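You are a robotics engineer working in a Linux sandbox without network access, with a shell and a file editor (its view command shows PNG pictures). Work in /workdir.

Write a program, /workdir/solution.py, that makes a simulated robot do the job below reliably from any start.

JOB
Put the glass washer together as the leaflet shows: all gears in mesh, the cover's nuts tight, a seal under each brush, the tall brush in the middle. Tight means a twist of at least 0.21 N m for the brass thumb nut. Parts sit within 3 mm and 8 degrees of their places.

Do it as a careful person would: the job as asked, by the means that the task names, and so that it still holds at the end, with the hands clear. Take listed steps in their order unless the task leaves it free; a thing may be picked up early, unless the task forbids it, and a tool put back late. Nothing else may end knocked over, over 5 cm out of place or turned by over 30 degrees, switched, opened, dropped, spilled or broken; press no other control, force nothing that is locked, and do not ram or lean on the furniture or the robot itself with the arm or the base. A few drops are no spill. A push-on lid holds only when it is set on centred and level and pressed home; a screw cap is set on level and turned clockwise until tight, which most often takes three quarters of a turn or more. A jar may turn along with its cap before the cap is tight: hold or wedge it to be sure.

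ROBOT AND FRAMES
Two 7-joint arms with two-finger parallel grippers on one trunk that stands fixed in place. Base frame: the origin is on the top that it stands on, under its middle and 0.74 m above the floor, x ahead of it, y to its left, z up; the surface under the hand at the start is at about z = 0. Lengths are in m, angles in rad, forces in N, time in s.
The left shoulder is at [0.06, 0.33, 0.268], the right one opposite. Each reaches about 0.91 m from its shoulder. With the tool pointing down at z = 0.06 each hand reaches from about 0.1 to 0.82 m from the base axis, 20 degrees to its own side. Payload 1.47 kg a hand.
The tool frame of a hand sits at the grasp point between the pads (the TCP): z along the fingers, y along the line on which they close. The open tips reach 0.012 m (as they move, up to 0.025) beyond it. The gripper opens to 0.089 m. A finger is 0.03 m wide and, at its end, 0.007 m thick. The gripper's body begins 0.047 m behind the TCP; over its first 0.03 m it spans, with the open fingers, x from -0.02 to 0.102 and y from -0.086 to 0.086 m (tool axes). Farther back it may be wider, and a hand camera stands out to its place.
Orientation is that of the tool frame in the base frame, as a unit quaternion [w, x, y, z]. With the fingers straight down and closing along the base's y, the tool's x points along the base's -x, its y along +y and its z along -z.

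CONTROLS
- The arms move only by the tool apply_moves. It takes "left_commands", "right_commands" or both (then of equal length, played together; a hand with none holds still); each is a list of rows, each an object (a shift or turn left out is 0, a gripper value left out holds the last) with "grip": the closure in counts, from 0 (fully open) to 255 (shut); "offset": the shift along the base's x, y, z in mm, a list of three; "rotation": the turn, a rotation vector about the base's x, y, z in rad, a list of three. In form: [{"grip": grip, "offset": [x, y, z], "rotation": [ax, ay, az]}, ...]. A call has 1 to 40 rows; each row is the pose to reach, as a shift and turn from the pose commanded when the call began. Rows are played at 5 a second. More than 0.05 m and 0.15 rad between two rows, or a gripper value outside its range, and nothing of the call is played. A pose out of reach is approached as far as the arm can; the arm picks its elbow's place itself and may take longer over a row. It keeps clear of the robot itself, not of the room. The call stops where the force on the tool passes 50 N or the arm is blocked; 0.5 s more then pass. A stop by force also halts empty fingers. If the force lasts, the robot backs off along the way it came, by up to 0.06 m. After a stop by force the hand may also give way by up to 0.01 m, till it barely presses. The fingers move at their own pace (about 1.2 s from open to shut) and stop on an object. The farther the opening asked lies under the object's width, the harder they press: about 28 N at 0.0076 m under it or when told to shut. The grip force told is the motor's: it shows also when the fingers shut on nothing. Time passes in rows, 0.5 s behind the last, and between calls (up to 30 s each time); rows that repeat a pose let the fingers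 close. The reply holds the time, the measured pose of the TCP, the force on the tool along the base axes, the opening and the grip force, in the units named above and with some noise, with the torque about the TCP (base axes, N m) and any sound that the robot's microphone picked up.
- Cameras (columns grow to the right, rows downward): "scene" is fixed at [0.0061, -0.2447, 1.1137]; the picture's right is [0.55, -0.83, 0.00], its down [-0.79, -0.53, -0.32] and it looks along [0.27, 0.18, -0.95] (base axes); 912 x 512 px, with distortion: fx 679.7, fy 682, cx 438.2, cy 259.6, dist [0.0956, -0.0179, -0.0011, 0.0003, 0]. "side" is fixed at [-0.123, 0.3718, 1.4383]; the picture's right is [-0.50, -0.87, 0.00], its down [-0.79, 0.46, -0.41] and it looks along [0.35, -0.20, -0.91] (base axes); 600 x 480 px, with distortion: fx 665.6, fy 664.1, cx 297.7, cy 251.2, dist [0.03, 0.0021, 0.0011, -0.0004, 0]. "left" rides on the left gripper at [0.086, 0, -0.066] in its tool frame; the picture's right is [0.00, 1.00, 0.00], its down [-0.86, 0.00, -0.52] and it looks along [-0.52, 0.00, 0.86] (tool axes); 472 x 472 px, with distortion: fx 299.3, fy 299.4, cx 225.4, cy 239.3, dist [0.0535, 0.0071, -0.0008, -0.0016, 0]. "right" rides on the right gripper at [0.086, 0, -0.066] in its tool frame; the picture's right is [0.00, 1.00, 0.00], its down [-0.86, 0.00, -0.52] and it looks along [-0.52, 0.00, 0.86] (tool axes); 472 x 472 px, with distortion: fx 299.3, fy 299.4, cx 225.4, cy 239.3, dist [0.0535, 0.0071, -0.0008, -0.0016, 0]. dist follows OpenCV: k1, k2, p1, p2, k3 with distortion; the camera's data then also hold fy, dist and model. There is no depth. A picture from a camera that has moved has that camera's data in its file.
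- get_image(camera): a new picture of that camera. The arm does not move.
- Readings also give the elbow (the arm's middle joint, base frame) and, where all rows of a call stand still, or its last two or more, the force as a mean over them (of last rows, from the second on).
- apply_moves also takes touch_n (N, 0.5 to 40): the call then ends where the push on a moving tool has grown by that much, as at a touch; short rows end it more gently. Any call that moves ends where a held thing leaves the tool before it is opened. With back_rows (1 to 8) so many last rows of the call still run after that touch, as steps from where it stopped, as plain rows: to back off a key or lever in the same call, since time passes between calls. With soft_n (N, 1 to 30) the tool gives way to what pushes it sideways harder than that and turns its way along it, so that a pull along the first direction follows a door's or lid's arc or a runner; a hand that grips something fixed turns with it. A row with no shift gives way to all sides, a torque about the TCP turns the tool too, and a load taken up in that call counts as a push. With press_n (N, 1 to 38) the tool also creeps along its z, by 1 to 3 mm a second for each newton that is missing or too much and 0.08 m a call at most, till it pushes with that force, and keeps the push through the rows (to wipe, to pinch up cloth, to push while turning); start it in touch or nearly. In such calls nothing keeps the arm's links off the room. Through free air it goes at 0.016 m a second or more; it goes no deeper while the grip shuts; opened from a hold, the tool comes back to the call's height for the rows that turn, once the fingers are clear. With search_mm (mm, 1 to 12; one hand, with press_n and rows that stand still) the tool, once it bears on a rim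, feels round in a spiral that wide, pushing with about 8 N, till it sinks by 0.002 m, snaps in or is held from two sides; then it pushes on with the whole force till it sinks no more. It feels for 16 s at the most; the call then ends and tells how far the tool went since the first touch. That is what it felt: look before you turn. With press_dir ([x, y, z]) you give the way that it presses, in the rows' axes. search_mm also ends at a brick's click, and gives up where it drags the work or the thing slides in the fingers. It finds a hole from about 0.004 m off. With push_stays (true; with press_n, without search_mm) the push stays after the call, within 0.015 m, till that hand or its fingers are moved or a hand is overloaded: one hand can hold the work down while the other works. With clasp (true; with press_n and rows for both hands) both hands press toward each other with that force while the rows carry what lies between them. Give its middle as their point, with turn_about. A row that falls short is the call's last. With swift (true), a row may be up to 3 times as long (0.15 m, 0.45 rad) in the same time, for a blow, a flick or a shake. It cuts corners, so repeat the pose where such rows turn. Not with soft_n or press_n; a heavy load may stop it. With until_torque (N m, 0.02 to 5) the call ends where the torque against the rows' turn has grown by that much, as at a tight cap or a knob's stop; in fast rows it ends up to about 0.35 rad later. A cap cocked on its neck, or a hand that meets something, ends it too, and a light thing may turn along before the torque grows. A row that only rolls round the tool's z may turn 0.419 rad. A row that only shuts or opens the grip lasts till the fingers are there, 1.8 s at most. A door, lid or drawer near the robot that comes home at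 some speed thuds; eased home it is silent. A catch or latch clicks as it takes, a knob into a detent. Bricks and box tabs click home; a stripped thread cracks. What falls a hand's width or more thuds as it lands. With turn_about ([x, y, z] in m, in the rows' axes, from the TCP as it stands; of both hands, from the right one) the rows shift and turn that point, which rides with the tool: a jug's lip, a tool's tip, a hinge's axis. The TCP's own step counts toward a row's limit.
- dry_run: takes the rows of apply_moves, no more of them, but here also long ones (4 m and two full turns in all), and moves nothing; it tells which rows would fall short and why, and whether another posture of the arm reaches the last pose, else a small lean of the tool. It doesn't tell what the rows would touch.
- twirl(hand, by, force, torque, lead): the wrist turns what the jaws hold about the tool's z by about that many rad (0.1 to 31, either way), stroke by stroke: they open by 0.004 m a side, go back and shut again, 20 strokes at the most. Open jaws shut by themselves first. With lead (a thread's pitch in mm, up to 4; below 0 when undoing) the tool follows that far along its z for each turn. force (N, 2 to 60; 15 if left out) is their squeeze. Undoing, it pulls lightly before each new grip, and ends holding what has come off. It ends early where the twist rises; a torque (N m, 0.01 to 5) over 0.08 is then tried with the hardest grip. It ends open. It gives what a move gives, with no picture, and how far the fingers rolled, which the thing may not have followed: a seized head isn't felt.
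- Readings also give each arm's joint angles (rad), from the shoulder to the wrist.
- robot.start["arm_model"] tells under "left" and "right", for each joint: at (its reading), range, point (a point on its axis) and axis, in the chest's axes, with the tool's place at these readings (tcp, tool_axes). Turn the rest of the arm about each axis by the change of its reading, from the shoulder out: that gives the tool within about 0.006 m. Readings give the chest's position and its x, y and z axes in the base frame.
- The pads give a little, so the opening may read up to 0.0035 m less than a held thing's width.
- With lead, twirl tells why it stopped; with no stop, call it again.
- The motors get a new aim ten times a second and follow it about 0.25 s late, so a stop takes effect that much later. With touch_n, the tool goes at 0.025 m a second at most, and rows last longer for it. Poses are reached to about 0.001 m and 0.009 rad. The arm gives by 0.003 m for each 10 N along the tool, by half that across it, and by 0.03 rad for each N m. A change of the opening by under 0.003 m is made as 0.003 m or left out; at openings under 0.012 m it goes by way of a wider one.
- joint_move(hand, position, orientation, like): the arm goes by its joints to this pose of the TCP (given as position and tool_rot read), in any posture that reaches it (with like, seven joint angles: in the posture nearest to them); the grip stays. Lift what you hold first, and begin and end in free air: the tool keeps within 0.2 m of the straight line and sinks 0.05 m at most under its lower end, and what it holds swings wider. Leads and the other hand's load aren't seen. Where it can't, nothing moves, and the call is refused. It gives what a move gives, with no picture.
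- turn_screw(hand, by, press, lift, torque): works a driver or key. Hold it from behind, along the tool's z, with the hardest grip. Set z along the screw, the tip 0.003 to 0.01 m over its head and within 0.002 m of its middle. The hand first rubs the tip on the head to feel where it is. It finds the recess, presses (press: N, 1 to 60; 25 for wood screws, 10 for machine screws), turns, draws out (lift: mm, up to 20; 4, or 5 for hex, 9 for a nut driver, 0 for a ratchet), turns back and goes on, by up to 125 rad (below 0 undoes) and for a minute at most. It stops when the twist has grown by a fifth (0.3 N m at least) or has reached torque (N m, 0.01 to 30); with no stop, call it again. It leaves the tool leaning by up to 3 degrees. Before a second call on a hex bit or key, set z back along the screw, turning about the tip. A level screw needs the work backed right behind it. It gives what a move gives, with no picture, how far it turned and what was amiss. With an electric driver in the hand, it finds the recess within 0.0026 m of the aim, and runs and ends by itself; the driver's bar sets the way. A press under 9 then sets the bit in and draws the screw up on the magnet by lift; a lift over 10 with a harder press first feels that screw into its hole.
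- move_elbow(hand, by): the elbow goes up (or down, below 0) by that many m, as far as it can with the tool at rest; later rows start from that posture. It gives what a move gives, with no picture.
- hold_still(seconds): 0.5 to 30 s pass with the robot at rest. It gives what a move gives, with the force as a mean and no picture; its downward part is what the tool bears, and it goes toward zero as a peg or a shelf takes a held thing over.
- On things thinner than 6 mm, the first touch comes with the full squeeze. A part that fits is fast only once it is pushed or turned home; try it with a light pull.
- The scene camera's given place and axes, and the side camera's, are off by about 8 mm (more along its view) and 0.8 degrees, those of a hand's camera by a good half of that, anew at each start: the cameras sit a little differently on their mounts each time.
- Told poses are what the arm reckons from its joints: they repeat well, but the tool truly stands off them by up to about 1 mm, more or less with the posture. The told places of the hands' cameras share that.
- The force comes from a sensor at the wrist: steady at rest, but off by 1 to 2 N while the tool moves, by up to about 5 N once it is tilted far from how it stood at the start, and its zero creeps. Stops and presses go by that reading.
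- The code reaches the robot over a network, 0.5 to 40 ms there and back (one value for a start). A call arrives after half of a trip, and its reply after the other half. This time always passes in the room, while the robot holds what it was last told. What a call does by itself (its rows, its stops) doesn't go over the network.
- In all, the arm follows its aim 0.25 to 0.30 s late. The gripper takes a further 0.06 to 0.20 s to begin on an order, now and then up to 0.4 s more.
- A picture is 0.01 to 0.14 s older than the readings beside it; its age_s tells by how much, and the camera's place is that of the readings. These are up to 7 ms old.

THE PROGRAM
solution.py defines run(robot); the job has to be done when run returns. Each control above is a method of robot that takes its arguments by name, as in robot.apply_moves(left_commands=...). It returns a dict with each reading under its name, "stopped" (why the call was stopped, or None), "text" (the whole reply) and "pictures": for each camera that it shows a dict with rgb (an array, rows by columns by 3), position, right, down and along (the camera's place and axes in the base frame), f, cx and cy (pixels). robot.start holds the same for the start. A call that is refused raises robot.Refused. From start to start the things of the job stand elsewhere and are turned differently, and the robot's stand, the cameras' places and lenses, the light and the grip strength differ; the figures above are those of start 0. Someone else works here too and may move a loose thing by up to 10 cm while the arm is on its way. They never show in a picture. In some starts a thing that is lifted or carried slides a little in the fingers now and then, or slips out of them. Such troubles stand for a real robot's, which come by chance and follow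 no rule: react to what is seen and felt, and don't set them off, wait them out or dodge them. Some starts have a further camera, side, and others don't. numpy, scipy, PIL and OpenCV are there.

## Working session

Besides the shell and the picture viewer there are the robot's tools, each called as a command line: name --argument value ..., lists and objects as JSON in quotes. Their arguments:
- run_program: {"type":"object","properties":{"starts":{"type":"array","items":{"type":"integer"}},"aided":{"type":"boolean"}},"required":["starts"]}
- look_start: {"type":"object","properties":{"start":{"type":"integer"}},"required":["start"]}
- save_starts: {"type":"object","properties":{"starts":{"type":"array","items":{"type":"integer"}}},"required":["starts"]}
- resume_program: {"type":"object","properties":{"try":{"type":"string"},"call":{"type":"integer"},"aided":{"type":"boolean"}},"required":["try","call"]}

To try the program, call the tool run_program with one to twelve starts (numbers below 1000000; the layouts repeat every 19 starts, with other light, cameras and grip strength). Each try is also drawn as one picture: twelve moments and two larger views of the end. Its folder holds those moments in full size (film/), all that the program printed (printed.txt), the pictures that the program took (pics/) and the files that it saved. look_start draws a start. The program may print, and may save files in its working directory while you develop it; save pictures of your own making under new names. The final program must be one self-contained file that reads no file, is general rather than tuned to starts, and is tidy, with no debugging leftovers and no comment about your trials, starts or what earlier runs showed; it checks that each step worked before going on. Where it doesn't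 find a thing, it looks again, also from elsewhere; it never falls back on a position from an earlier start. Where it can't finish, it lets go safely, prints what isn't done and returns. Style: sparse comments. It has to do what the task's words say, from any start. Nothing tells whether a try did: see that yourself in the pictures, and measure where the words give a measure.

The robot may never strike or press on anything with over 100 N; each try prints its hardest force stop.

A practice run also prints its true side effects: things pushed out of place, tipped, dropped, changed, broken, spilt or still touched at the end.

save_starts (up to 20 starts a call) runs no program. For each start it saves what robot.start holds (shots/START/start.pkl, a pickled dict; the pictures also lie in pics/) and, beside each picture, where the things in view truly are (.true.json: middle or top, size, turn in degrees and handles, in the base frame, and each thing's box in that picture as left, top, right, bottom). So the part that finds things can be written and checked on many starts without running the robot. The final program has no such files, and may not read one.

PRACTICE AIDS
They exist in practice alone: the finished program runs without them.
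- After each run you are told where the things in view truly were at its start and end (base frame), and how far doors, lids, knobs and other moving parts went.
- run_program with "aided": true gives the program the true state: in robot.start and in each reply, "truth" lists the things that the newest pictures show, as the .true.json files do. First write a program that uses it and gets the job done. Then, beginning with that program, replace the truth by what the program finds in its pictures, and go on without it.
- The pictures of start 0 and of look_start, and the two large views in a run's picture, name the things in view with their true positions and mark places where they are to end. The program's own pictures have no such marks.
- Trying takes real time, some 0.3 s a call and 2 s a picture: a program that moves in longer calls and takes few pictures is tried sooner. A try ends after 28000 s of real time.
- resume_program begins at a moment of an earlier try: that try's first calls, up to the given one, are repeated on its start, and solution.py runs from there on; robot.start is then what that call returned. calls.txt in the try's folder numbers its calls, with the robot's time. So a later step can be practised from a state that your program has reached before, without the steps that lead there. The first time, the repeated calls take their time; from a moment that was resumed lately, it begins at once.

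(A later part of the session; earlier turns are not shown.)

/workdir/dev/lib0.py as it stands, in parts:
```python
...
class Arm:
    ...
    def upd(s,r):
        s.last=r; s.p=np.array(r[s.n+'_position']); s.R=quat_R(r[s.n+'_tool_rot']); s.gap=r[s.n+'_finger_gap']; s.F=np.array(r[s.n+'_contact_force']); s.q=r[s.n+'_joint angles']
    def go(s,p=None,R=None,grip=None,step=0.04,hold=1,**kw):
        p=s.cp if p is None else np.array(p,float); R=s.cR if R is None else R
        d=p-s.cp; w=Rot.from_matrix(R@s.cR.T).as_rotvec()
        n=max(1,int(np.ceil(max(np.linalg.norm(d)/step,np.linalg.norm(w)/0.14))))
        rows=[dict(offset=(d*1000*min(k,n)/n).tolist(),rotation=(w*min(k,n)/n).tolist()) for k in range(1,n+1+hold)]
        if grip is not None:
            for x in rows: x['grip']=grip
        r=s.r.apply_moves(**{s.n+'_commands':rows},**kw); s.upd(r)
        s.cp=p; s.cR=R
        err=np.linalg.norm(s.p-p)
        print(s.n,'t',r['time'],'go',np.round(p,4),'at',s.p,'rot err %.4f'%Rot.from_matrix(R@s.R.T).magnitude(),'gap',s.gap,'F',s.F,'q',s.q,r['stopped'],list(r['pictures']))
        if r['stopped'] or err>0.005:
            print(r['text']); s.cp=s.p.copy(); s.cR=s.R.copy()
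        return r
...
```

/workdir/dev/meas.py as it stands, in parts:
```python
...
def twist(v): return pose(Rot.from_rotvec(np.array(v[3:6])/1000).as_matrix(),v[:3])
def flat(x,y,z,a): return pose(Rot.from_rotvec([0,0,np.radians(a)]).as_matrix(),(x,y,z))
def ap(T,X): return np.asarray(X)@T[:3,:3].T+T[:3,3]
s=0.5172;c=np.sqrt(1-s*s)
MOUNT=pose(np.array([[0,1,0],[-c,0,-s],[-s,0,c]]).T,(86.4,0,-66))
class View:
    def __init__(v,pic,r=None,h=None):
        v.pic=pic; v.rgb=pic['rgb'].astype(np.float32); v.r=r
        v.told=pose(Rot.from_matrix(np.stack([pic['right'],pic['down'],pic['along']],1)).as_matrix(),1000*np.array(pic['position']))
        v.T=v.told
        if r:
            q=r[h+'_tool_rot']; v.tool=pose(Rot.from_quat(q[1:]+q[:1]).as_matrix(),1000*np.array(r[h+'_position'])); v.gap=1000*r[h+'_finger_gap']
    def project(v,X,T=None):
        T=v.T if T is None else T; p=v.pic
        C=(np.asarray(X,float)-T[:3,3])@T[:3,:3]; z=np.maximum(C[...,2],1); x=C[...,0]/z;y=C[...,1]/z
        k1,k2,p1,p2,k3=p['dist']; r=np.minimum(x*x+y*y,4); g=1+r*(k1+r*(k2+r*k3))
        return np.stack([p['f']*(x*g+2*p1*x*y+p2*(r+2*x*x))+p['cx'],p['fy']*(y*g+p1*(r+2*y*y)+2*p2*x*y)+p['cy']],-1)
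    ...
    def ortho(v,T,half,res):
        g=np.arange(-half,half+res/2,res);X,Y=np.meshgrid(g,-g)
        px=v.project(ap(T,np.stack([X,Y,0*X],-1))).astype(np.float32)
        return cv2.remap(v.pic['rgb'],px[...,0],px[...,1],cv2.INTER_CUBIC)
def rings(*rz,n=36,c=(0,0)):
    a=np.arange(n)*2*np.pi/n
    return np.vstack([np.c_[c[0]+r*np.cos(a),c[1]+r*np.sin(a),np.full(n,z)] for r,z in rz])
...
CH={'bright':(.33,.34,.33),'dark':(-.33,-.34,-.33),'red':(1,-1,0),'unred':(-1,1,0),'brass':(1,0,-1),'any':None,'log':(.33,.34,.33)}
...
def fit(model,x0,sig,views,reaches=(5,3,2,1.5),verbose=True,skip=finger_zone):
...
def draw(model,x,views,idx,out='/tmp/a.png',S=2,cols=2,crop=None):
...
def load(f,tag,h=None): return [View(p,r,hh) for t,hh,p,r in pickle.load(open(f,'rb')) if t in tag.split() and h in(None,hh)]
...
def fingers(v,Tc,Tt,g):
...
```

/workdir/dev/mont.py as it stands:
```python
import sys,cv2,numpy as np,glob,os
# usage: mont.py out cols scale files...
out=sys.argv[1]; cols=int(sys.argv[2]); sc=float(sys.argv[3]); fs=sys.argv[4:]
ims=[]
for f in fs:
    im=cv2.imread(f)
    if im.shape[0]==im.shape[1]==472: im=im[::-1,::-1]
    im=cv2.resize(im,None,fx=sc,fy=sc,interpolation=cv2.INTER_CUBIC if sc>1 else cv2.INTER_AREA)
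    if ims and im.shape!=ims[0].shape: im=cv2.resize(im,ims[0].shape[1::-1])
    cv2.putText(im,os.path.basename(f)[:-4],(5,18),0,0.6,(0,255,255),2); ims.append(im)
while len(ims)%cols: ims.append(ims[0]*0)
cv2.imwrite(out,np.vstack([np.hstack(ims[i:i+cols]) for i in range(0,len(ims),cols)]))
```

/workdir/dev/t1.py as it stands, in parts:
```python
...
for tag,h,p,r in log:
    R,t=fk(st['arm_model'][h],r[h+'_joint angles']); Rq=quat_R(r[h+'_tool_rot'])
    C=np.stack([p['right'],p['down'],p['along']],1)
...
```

View /tmp/a.png

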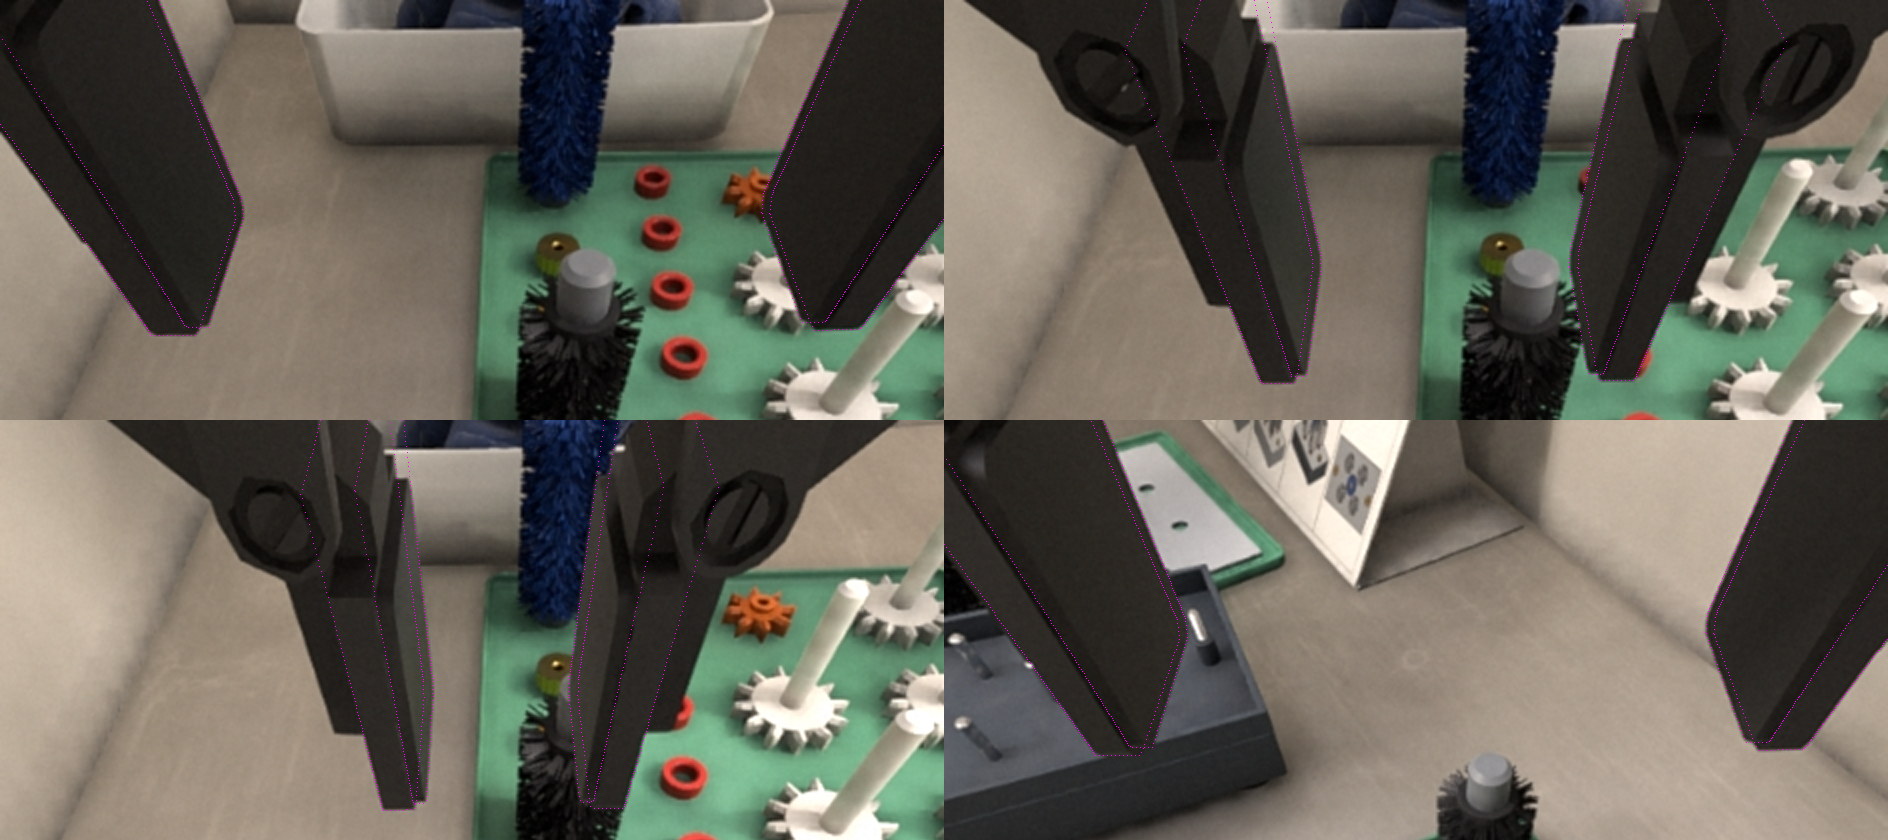

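```bash
cd /workdir; cat > dev/t4.py <<'EOF'
from meas import *
f='runs/004_start0/log.pkl'
B=load(f,'base');Tr=load(f,'tray');F=load(f,'finger')[:4];C=load(f,'cover')
a=40.73;PINS=[(0,0),(a,a),(-a,a),(-a,-a),(a,-a)]
V=B+F
def box(w,h,z): return np.array([(w,h,z),(-w,h,z),(-w,-h,z),(w,-h,z)])
def dense(P,n=12): return np.vstack([np.linspace(p,q,n,endpoint=False) for p,q in zip(P,np.roll(P,-1,0))])
def model(x):
    T=flat(x[6],x[7],0,x[8]);a,z,px,py,pz,pr1,sx,sz,sr,w,h,rz=x[9:21]
    pcs=[(ap(T,rings((4,z-2),(2.5,z),c=c)),'log') for c in [(0,0),(a,a),(-a,a),(-a,-a),(a,-a)]]+[(ap(T,rings((pr1,pz-1.3),(pr1-1,pz),c=(px,py))),'log')]
    pcs+=[(ap(T,rings((sr,72),(sr,sz-1),(sr-1,sz),c=(s*sx,0))),'log') for s in(-1,1)]+[(ap(T,box(w,h,rz)),'dark')]
    M=twist(x[:6])
    return [(v.told@M@twist(x[27+6*k:33+6*k]),pcs) for k,v in enumerate(B)]+[(MOUNT@M,fingers(v,MOUNT@M,np.eye(4),x[21:27])) for v in F]
x0=np.r_[1.3,1,13.5,-10,5,6, 279.65,54.48,173.05,a,80,88.7,40.7,65,2.5,107,88,3,125,87,70, 15,0.1,-.9,15.8,7.1,0,np.zeros(72)]
x=fit(model,x0,[10]*9+[1]*12+[.3]*6+[.3,.3,.3,.7,.7,.7]*12,V,reaches=(5,4,3,2,1.5,1.5),skip=noskip);print(x[:27]);print(np.array([np.r_[v.T[:3,:3]@e[:3],v.T[:3,:3]@e[3:]] for v,e in zip(B,x[27:].reshape(-1,6))]))
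draw(model,x,V,[2,7],out='/tmp/a.png')
M=twist(x[:6])
for v in Tr+B: v.T=v.told@M
def m2(x):
    gr,gr2,gc,nr,nz,nh,br,br2,bc,bz,tz,pr,ph,pz,sr,si,sz,gz=x[:18];P=x[18:].reshape(-1,2)
    pcs=[(rings((gr,30),(gr,gz-gc),(gr2,gz),c=c),'bright') for c in P[:2]]
    for c in P[2:4]: pcs+=[(rings((nr,nz),c=c),'red'),(rings((nh,nz),c=c),'dark')]
    pcs+=[(rings((br,z-15),(br,z-bc),(br2,z),c=c),'any',lambda X,p,n,i,j,z=z:X[:,2]>z-14) for c,z in zip(P[4:6],(bz,tz))]
    pcs+=[(rings((pr,pz),c=P[6]),'bright'),(rings((ph,pz),c=P[6]),'dark')]
    for c in P[7:]: pcs+=[(rings((sr,sz),c=c),'R'),(rings((si,sz),c=c),'nR')]
    return [(v.T,pcs) for v in Tr]
CH['R']=(1,-1,0);CH['nR']=(-1,1,0)
x0=np.r_[7,5,3,12,17,3,12,9,3,115,165,8,3,21,12,7.5,15,90, 324,-197,322,-290,462,-266,461,-314,464,-194,459,-386,319,-383,392.4,-236.3,390.9,-291.1]
x=fit(m2,x0,[1]*10+[10]+[1]*7+[10]*18,Tr,reaches=(9,7,5,4,3,2,1.5));print(x)
draw(m2,x,Tr,[1,7],out='/tmp/b.png')
cv2.imwrite('/tmp/a.png',np.vstack([cv2.imread('/tmp/a.png'),cv2.imread('/tmp/b.png')]))
EOF
python3 dev/t4.py
```

```text
n [742, 757, 904, 1003, 638, 902, 730, 766, 971, 860, 654, 882, 343, 319, 277, 197] mad [0.2  0.2  0.19 0.21 0.2  0.21 0.15 0.15 0.19 0.14 0.16 0.17 0.14 0.25 0.23 0.2 ]
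[  1.6    1.26  13.    -9.6    3.14   6.86 279.72  54.5  173.02  40.84  80.7   89.07  40.74  66.57   2.88 102.7   87.85   3.27 124.47  86.61  68.02  15.07   0.12  -0.98
  15.54   7.07  -0.13]
[[ 0.09  0.13 -0.01  0.19 -0.35  0.42]
 [ 0.01 -0.2  -0.04 -0.3  -0.35 -0.  ]
 [-0.01  0.05  0.1   0.02 -0.42 -0.17]
 [ 0.1  -0.06  0.04  0.16 -0.13 -0.33]
 [ 0.12 -0.14  0.09 -0.07 -0.57 -0.28]
 [ 0.13  0.03  0.16  0.12 -0.23 -0.17]
 [-0.06 -0.06 -0.19  0.06 -0.16  0.53]
 [-0.09  0.2  -0.12 -0.09 -0.01  0.44]
 [ 0.14 -0.06  0.04  0.07 -0.34 -0.1 ]
 [-0.27  0.24  0.05  0.21  0.13  0.19]
 [ 0.    0.12  0.04  0.   -0.6  -0.23]
 [-0.16 -0.24  0.24 -0.09 -0.39 -0.2 ]]
n [426, 509, 497, 602, 512, 631, 479, 586, 427] mad [0.37 0.39 0.37 0.32 0.34 0.37 0.49 0.51 0.4 ]
[   7.3     5.83    2.42   13.84   19.74    3.55   11.15    8.26    3.2   114.99  154.92    7.74    3.32   20.77   12.63    7.15   13.71   89.91  323.75 -196.33  321.19
 -289.08  461.8  -264.9   460.32 -320.97  463.64 -193.07  458.17 -393.07  318.31 -382.01  392.17 -235.96  390.76 -291.01]
```

View /tmp/a.png

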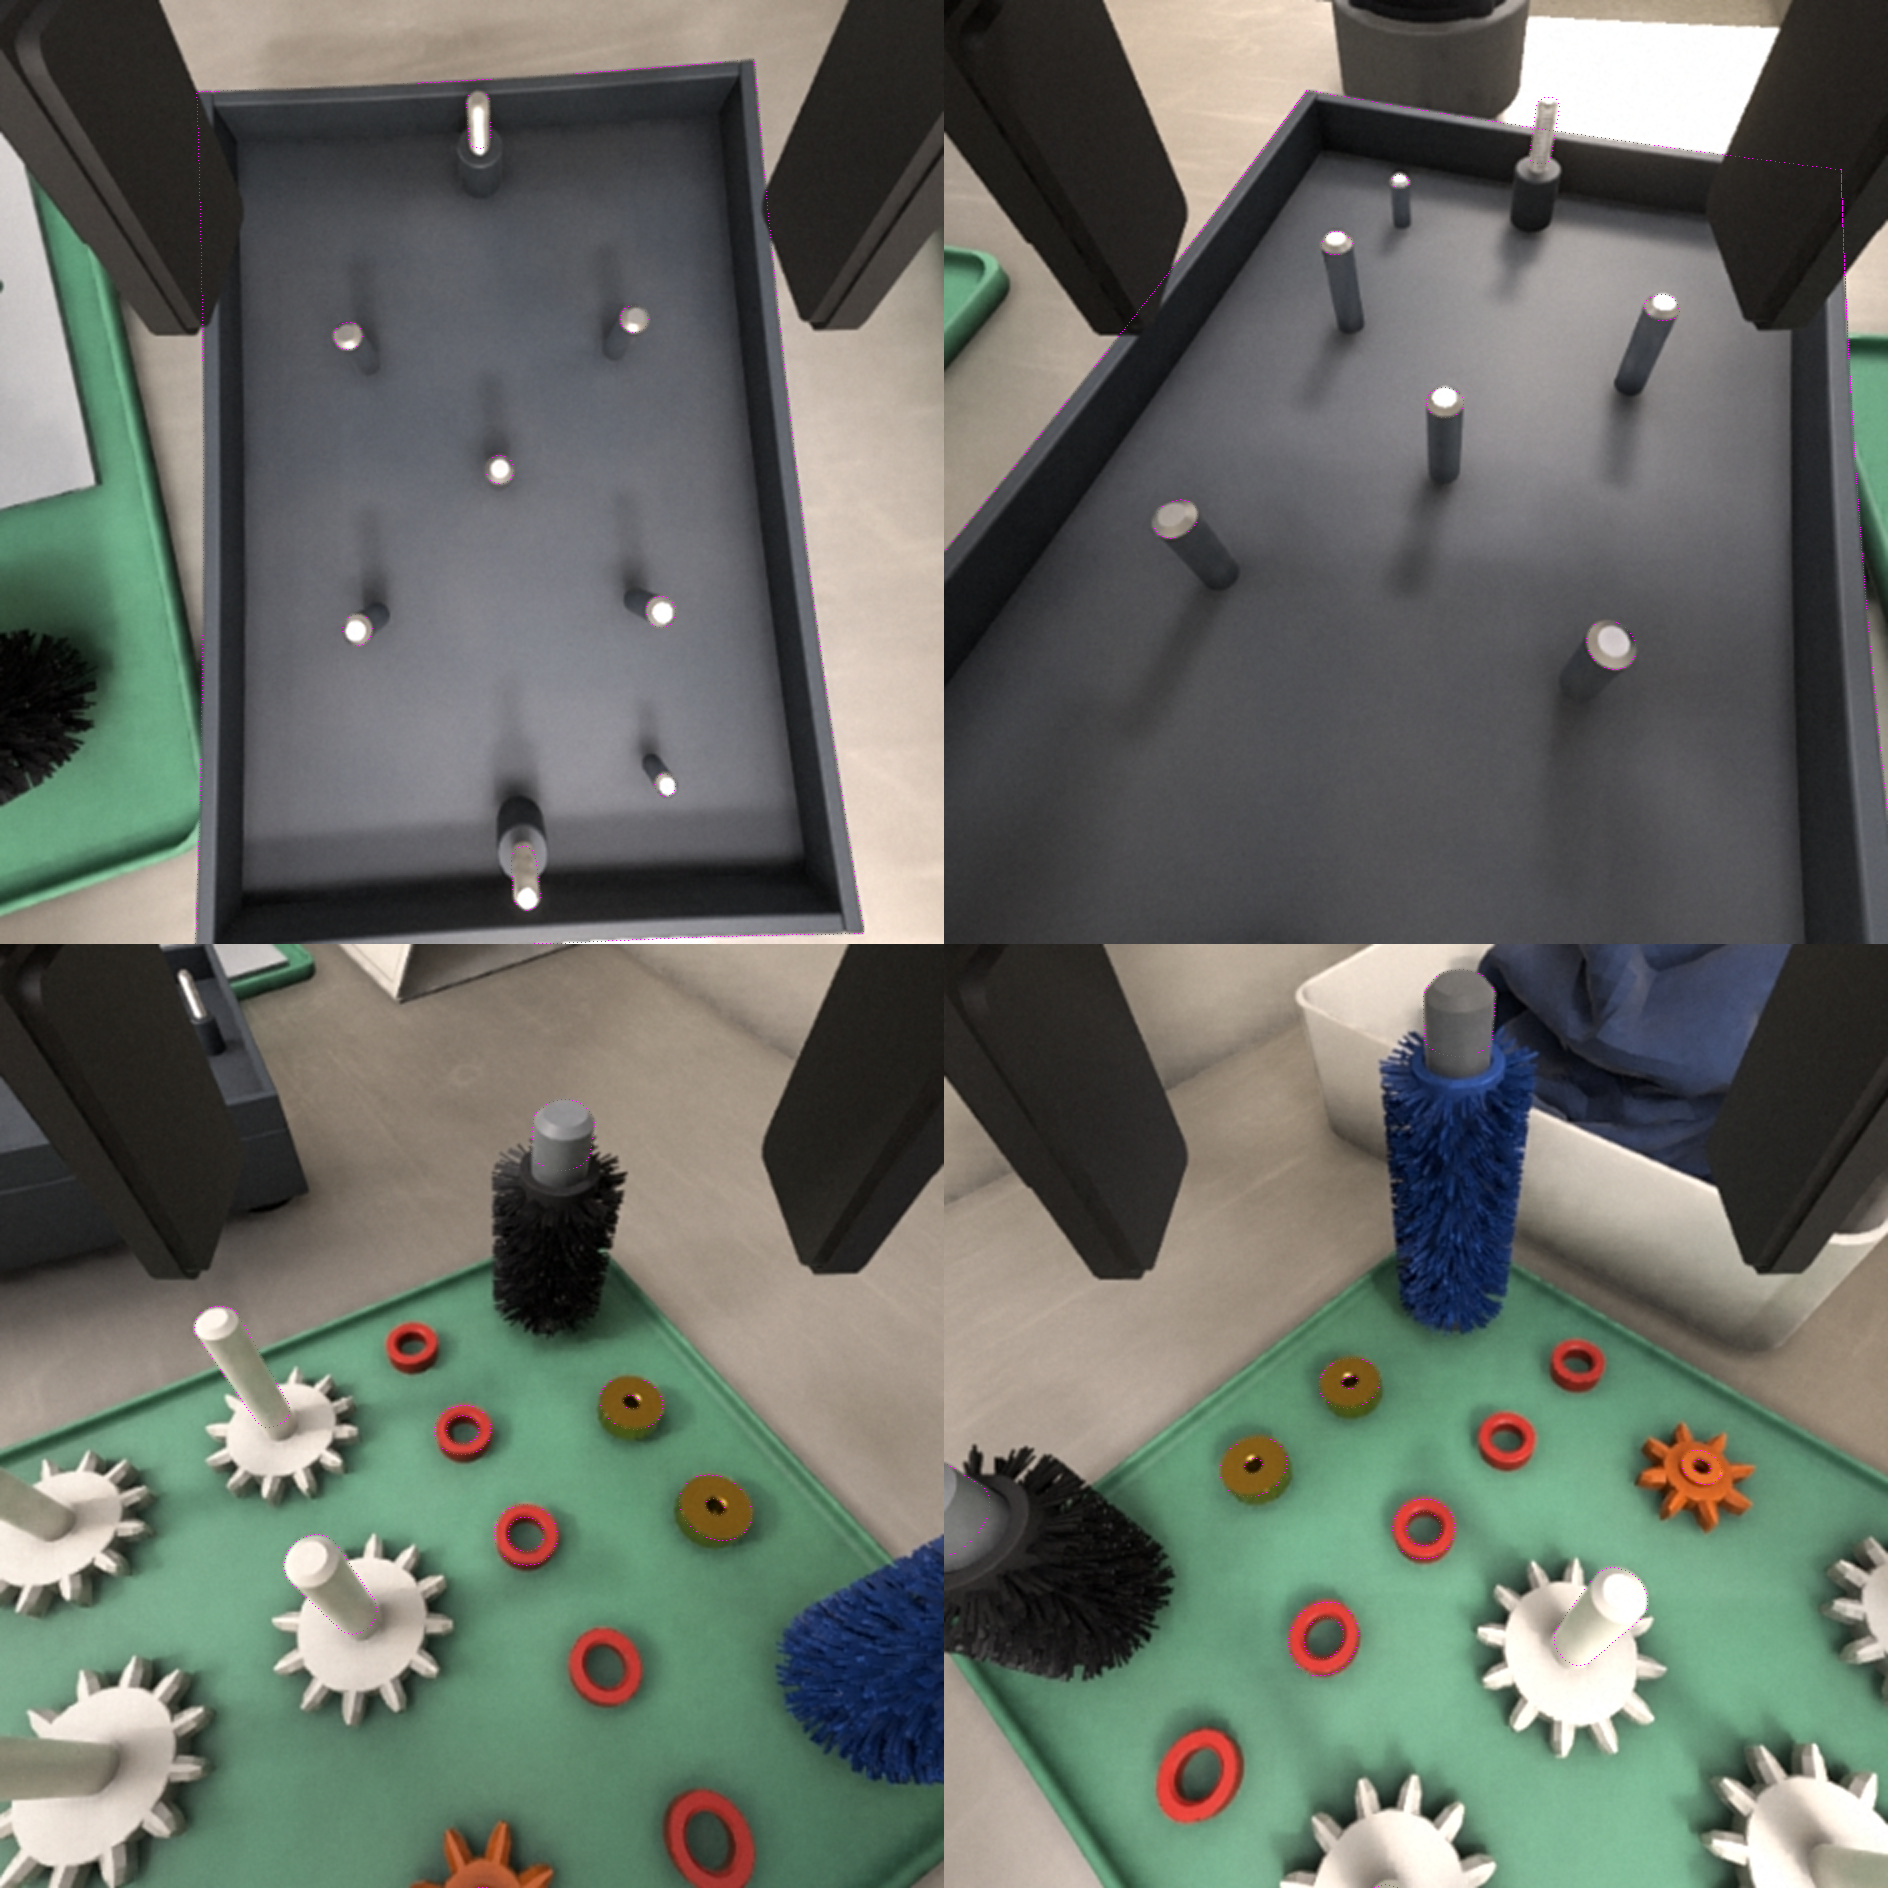

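```bash
cd /workdir; cat > dev/t5.py <<'EOF'
from meas import *
import json
f='runs/004_start0/log.pkl'
B=load(f,'base');Tr=load(f,'tray');C=load(f,'cover')
M=twist([1.6,1.26,13.1,-9.6,3.3,6.86])
def old(n):
    p=json.load(open(f'runs/003_start0/pics/{n}.json'));p['rgb']=cv2.imread(f'runs/003_start0/pics/{n}.png')[:,:,::-1].copy();v=View(p);v.T=v.told@M;return v
for v in Tr+B: v.T=v.told@M
def box(w,h,z): return np.array([(w,h,z),(-w,h,z),(-w,-h,z),(w,-h,z)])
# floor
def m(x):
    T=flat(279.72,54.5,0,173.02);return [(v.T,[(ap(T,box(x[0],x[1],x[2])),'bright')]+[(ap(T,rings((x[3],x[4]),c=(s*102.8,0))),'bright') for s in(-1,1)]) for v in B]
print('floor',fit(m,[121,83,50,6.5,67.5],[2]*5,B))
# cover
def mc(x):
    Mm=twist(x[:6]);T=flat(x[6],x[7],0,x[8]);a,hr,z,sx,sr,w,h,br,bz,bh=x[9:19]
    pcs=[(ap(T,rings((hr,z),c=c)),'dark') for c in [(a,a),(-a,a),(-a,-a),(a,-a)]]+[(ap(T,rings((sr,z),c=(s*sx,0))),'dark') for s in(-1,1)]+[(ap(T,box(w,h,z)),'bright'),(ap(T,rings((br,bz))),'bright'),(ap(T,rings((bh,bz))),'dark')]
    return [(v.told@Mm@twist(x[19+6*k:25+6*k]),pcs) for k,v in enumerate(C)]+[(MOUNT@Mm,fingers(v,MOUNT@Mm,np.eye(4),[15.07,.12,-.98,15.54,7.07,-.13])) for v in C[:3]]
mf=lambda x:[(MOUNT@twist(x),fingers(v,MOUNT@twist(x),np.eye(4),[15.07,.12,-.98,15.54,7.07,-.13])) for v in C[:3]]
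y=fit(mf,np.zeros(6),[10,10,10,3,3,3],C[:3],reaches=(25,15,10,5,3,2,1.5),skip=noskip);print(y)
x=fit(mc,np.r_[y,386,338,-85,40.8,8,8,102.8,4,125,87,17,26,8,np.zeros(42)],[10]*9+[1]*10+[.3,.3,.3,.7,.7,.7]*7,C+C[:3],reaches=(5,4,3,2,1.5,1.5),skip=noskip);print(x[:19])
G=[old('041_right'),old('034_right'),old('027_right'),old('043_right')]
def c(v,P,s):
    p=v.project(P);return cv2.resize(cv2.getRectSubPix(v.pic['rgb'][:,:,::-1].copy(),(s,s),tuple(map(float,p)))[::-1,::-1],(640,640),interpolation=cv2.INTER_CUBIC)
ims=[c(G[0],[324,-197,20],150),c(G[1],[318,-383,12],130),c(G[2],[343,-290,12],200),Tr[1].ortho(flat(321.2,-289.1,17,-92),40,.125)[:640,:640,::-1].copy(),G[1].ortho(flat(317.8,-382.5,17,-92),40,.125)[:640,:640,::-1].copy(),c(G[1],[322,-310,12],150)]
for im in ims[3:5]:
    for a in range(0,640,80): im[a,::4]=(255,0,0);im[::4,a]=(255,0,0)
cv2.imwrite('/tmp/a.png',np.vstack([np.hstack(ims[:3]),np.hstack(ims[3:])]))
EOF
python3 dev/t5.py
```

```text
n [550, 469, 503, 601, 434, 603, 587, 564, 710, 630, 421, 622] mad [0.43 0.6  0.37 0.5  0.54 0.3  0.43 0.63 0.28 0.25 0.29 0.56]
floor [119.54  81.89  50.91   6.99  67.66]
n [279, 284, 266] mad [0.22 0.21 0.22]
[-4.47  2.02 -5.39 -0.16  1.37 -2.97]
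n [903, 1123, 922, 1186, 903, 1124, 889, 280, 283, 264] mad [0.11 0.14 0.13 0.17 0.13 0.14 0.11 0.25 0.23 0.23]
[ -4.62   1.25  -5.08  -7.69   2.44  -3.26 386.04 338.56 -85.11  40.97   7.91   9.33 102.94   3.91 124.82  86.95  18.8   24.98   7.94]
```

View /tmp/a.png

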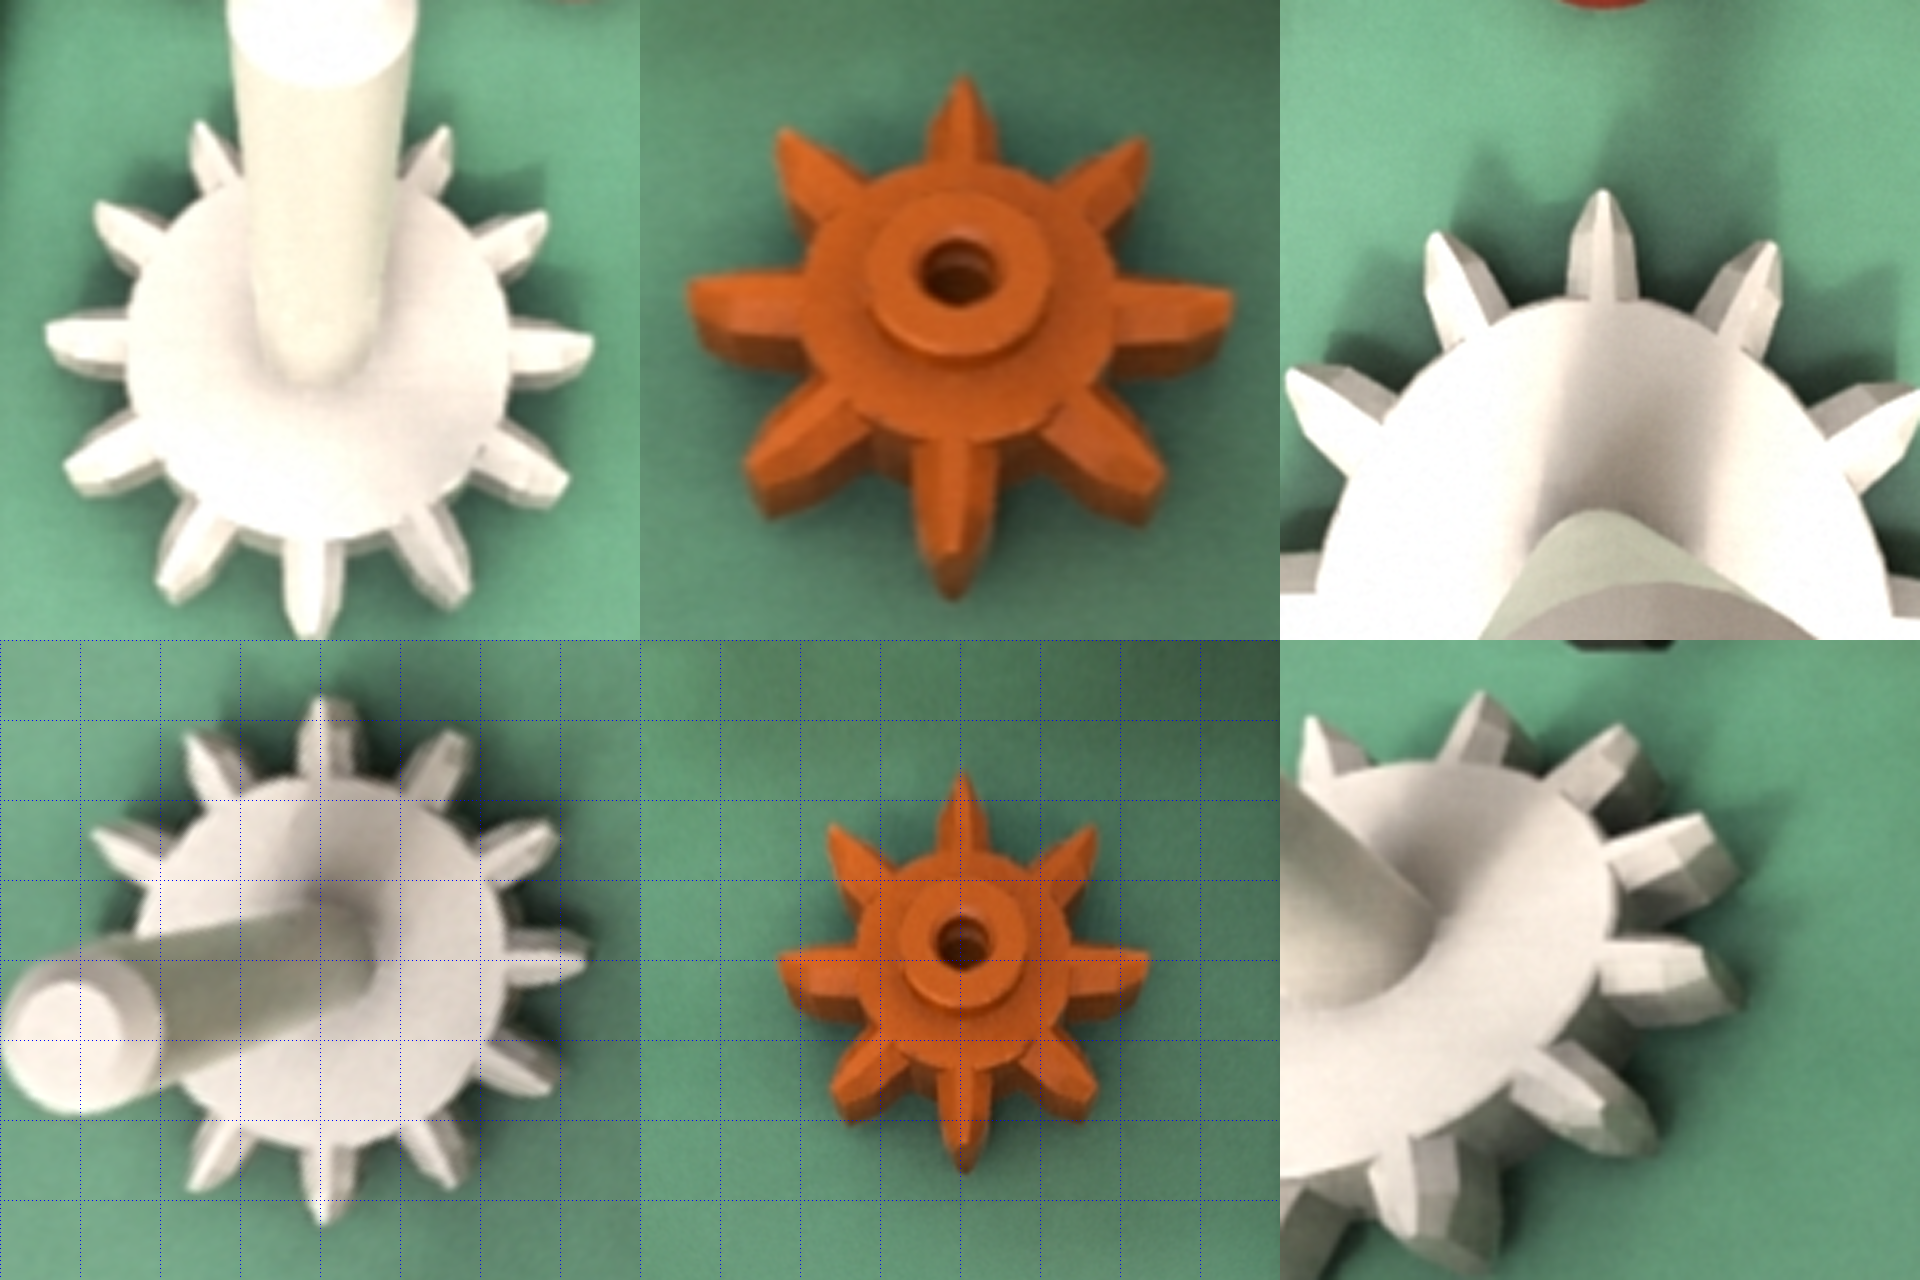

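```bash
cd /workdir
cat > solution.py <<'EOF'
import numpy as np, cv2, pickle
from scipy.spatial.transform import Rotation as Rot
np.set_printoptions(precision=2,suppress=True,linewidth=170)
DOWN=np.diag([-1.,1,-1])
def Rz(a): return Rot.from_rotvec([0,0,np.radians(a)]).as_matrix()
def Ry(a): return Rot.from_rotvec([0,np.radians(a),0]).as_matrix()
def ori(yaw,pitch=0,roll=0): return Rz(yaw)@Ry(pitch)@DOWN@Rz(roll)
LOG=[]
class Arm:
    def __init__(s,robot,name):
        s.r=robot; s.n=name; s.sh=np.array([60,330 if name=='left' else -330]); s.upd(robot.start)
    def az(s,p): return np.degrees(np.arctan2(p[1]-s.sh[1],p[0]-s.sh[0]))
    def upd(s,r):
        n=s.n;s.last=r; s.p=1000*np.array(r[n+'_position']); q=r[n+'_tool_rot']; s.R=Rot.from_quat(q[1:]+q[:1]).as_matrix(); s.gap=1000*r[n+'_finger_gap']; s.F=np.array(r[n+'_contact_force']); s.M=np.array(r[n+'_ft_torque']); s.q=r[n+'_joint angles']
        s.yaw=np.degrees(np.arctan2(-s.R[0,1],s.R[1,1])); s.yaw=(s.yaw-s.az(s.p))%360+s.az(s.p)
    def say(s,tag,r):
        ex={k:v for k,v in r.items() if k not in s.r.start and 'allow' not in k}
        print(s.n[0],r['time'],tag,s.p,'yaw %.1f gap %.1f'%(s.yaw,s.gap),r[s.n+'_grip_force'],'F',s.F,s.M,r['stopped'] or '',ex or '')
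    def rows(s,poses,gap=None,tag='',**kw):
        rows=[dict(offset=(p-s.p).tolist(),rotation=Rot.from_matrix(R@s.R.T).as_rotvec().tolist()) for p,R in poses]
        if gap is not None:
            for x in rows: x['grip']=float(np.clip((88.9-gap)/88.9*255,0,255))
        r=s.r.apply_moves(**{s.n+'_commands':rows},**kw); s.upd(r)
        if tag or r['stopped'] or 'reach' in r['text']: s.say(tag,r)
        return r
    def go(s,p=None,yaw=None,step=40,hold=1,**kw):
        p=s.p if p is None else np.array(p,float); yaw=s.yaw if yaw is None else (yaw-s.az(p))%360+s.az(p)
        n=max(1,int(np.ceil(max(np.linalg.norm(p-s.p)/step,abs(yaw-s.yaw)/8))))
        return s.rows([(s.p+(p-s.p)*min(k,n)/n,ori(s.yaw+(yaw-s.yaw)*min(k,n)/n)) for k in range(1,n+1+hold)],**kw)
    def to(s,p,R):
        w=Rot.from_matrix(R@s.R.T).as_rotvec();p=np.array(p,float);n=int(max(np.linalg.norm(p-s.p)/40,np.linalg.norm(w)/.14))+1
        s.rows([(s.p+(p-s.p)*k/n,Rot.from_rotvec(w*k/n).as_matrix()@s.R) for k in range(1,n+1)],tag='to')
    def z(s,z,**kw): return s.go([s.p[0],s.p[1],z],**kw)
    def grip(s,gap,tag=''): return s.rows([(s.p,s.R)]*3,gap=gap,tag=tag)
    def look(s,tag):
        r=s.r.get_image(camera=s.n);LOG.append((tag,s.n,r['pictures'][s.n],{k:v for k,v in s.last.items() if k not in('pictures','text')}))
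def pick(A,xy,yaw,z,w,H,tag,sq=0):
    A.z(max(H,A.p[2]));A.go([*xy,H],yaw,gap=w+14);A.go([*xy,z+30],yaw);A.go([*xy,z],yaw,step=10,touch_n=6,tag='down '+tag);A.grip(sq,tag='grip');A.look('grip'+tag);A.z(z+30,step=8,hold=3,tag='lift');A.z(H)
def put(A,xy,yaw,z0,z1,w,H,tag,rel=True):
    A.go([*xy,H],yaw);A.go([*xy,z0+8],yaw,hold=3,tag='above');A.look('above'+tag)
    A.go([*xy,z0+3],yaw);A.go([*xy,z1-3],yaw,step=3,touch_n=7,tag='insert want %.1f'%z1);A.look('in'+tag)
    if rel: A.grip(w+10,tag='rel');A.z(A.p[2]+70);A.look('after'+tag)
def B(x,y): return (Rz(173.02)@[x,y,0])[:2]+[280.12,53.92]
def run(robot):
  try:
    L=Arm(robot,'left'); R=Arm(robot,'right'); a=40.85
    L.go([380,330,300],90);R.go([400,-150,230],-90,gap=40)
    L.to([400,130,330],ori(-90,-55,180));L.look('body');R.go(yaw=-180);L.look('body');R.grip(89);L.look('body');L.to([380,330,300],ori(90))
    pick(R,(318.7,-382.7),-92+45,5+3+23,46,200,'pinion');put(R,B(89,40.8),173.02,66.5+26,50.7+26,46,200,'pinion')
    for g,p,y in [((324.2,-197),(a,a),180+45),((321.7,-289.8),(0,0),180),((234.2,-194.4),(-a,a),180-45),((231.6,-287.3),(-a,-a),180+45),((229,-380.2),(a,-a),180-45)]:
        pick(R,g,178,5+50+25,14,200,'gear');put(R,B(*p),173.02+y+(15 if p==(0,0) else 0)*0,80.5+75,50.7+75,14,230,'gear')
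    R.z(250);R.go([380,-300,250],180)
    pick(L,(386.3,338.0),-85.1+180,5+6.5+24,38,200,'cover');put(L,B(0,0),173.02-90,135.5+30.5,68+30.5,38,200,'cover')
    L.z(250);L.go([380,330,300],90)
    pick(R,(462.2,-265.6),130,5+4+24.6,28,200,'nut');put(R,B(-102.85,0),200,88+28.6,73+28.6,28,200,'nut',rel=False)
    for k in range(4):
        r=robot.twirl(hand='right',by=25,force=15,torque=0.26,lead=1.0);R.upd(r);R.say('twirl',r);R.look('twirl')
        if k==0: print(r['text'])
    R.z(200);R.look('afternut')
    pick(R,(392.9,-236.9),-30,5+2+25,25,200,'seal');put(R,B(a,a),173+45,135.5+27,73+27,25,200,'seal')
    pick(R,(464.1,-193.7),180,5+92+25,22,280,'brush');put(R,B(a,a),173+45,135.5+117,83+117,22,280,'brush')
  finally: pickle.dump(LOG,open('log.pkl','wb'))
EOF
```

```text
(no output)
```

run_program --starts '[0]'

```text
start 0: the program crashed; ended at 277 s after 169 calls; force stops 1, the hardest at 68 N; side effects: pressed on wall passage with the arm or base; picture: runs/005_start0/film.png
truly, at the start (base frame, m): glass washer base middle [0.28, 0.054, 0.044], turned 173.0 degrees; gear cover middle [0.386, 0.338, 0.016], turned -85.0 degrees; orange drive pinion middle [0.319, -0.383, 0.013], turned -92.0 degrees; white brush gear middle [0.234, -0.194, 0.048], turned -92.0 degrees; shaft seal middle [0.394, -0.182, 0.01], turned -92.0 degrees; short brush middle [0.219, 0.416, 0.06], turned -85.0 degrees; white brush gear middle [0.232, -0.287, 0.048], turned -92.0 degrees; shaft seal middle [0.393, -0.237, 0.01], turned -92.0 degrees; short brush middle [0.227, 0.324, 0.06], turned -85.0 degrees; white brush gear middle [0.229, -0.38, 0.048], turned -92.0 degrees; shaft seal middle [0.392, -0.292, 0.01], turned -92.0 degrees; short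 brush middle [0.235, 0.233, 0.06], turned -85.0 degrees; white brush gear middle [0.324, -0.197, 0.048], turned -92.0 degrees; shaft seal middle [0.39, -0.347, 0.01], turned -92.0 degrees; short brush middle [0.464, -0.194, 0.06], turned -92.0 degrees; white brush gear middle [0.322, -0.29, 0.048], turned -92.0 degrees
truly, at the end (base frame, m): glass washer base middle [0.28, 0.054, 0.044], turned 173.0 degrees; gear cover middle [0.28, 0.055, 0.125], turned -95.0 degrees; orange drive pinion middle [0.187, 0.024, 0.058], turned 130.0 degrees; white brush gear middle [0.316, 0.009, 0.092], turned 41.0 degrees; shaft seal middle [0.394, -0.182, 0.01], turned -92.0 degrees; short brush middle [0.219, 0.416, 0.06], turned -85.0 degrees; white brush gear middle [0.306, 0.049, 0.075], turned -66.0 degrees; shaft seal middle [0.393, -0.237, 0.01], turned -92.0 degrees; short brush middle [0.227, 0.324, 0.06], turned -85.0 degrees; white brush gear middle [0.229, -0.38, 0.048], turned -92.0 degrees; shaft seal middle [0.392, -0.292, 0.01], turned -92.0 degrees; short brush middle [0.235, 0.233, 0.06], turned -85.0 degrees; white brush gear middle [0.235, 0.018, 0.093], turned 125.0 degrees; shaft seal middle [0.39, -0.347, 0.01], turned -92.0 degrees; short brush middle [0.464, -0.194, 0.06], turned -92.0 degrees; white brush gear middle [0.28, 0.054, 0.092], turned 83.0 degrees
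 in row 9 (right hand)': 'the force on the tool passed its limit at 68 N (the readings are from after the stop); the commanded pose is now the measured one'}
r 275.2  [398.3  35.2 199.6] yaw 369.5 gap 0.0 22.4 F [0.  0.1 0. ] [-0.02 -0.01  0.01]  {'right hand out of reach, approached as far as the arm can': "row 1 (row 1: the arm would meet the robot's body; short by 0.008 m and 0.14 rad)", 'hardest press of base, trunk or arm so far': '126 N', 'stops so far': '5, the hardest at 68 N'}
r 276.0 above [398.1  35.3 199.4] yaw 369.5 gap 0.0 22.7 F [ 0.  -0.2 -0.1] [0.02 0.   0.01]  {'right hand out of reach, approached as far as the arm can': "row 1 (row 1: the arm would meet the robot's body; short by 0.009 m and 0.14 rad)", 'hardest press of base, trunk or arm so far': '126 N', 'stops so far': '5, the hardest at 68 N'}
r 276.8  [398.1  35.3 199.4] yaw 369.5 gap 0.0 22.5 F [-0.3 -0.2  0.3] [ 0.01 -0.04  0.01]  {'right hand out of reach, approached as far as the arm can': "row 1 (row 1: the arm would meet the robot's body; short by 0.009 m and 0.14 rad)", 'hardest press of base, trunk or arm so far': '126 N', 'stops so far': '5, the hardest at 68 N'}
Traceback (most recent call last):
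  File "solution.py", line 60, in run
    pick(R,(392.9,-236.9),-30,5+2+25,25,200,'seal');put(R,B(a,a),173+45,135.5+27,73+27,25,200,'seal')
                                                    ~~~^^^^^^^^^^^^^^^^^^^^^^^^^^^^^^^^^^^^^^^^^^^^^^
  File "solution.py", line 41, in put
    A.go([*xy,z0+3],yaw);A.go([*xy,z1-3],yaw,step=3,touch_n=7,tag='insert want %.1f'%z1);A.look('in'+tag)
                         ~~~~^^^^^^^^^^^^^^^^^^^^^^^^^^^^^^^^^^^^^^^^^^^^^^^^^^^^^^^^^^^
  File "solution.py", line 29, in go
    return s.rows([(s.p+(p-s.p)*min(k,n)/n,ori(s.yaw+(yaw-s.yaw)*min(k,n)/n)) for k in range(1,n+1+hold)],**kw)
           ~~~~~~^^^^^^^^^^^^^^^^^^^^^^^^^^^^^^^^^^^^^^^^^^^^^^^^^^^^^^^^^^^^^^^^^^^^^^^^^^^^^^^^^^^^^^^^^^^^^^
  File "solution.py", line 23, in rows
    r=s.r.apply_moves(**{s.n+'_commands':rows},**kw); s.upd(r)
Refused: the rows must be a list of 1 to 40 entries
```

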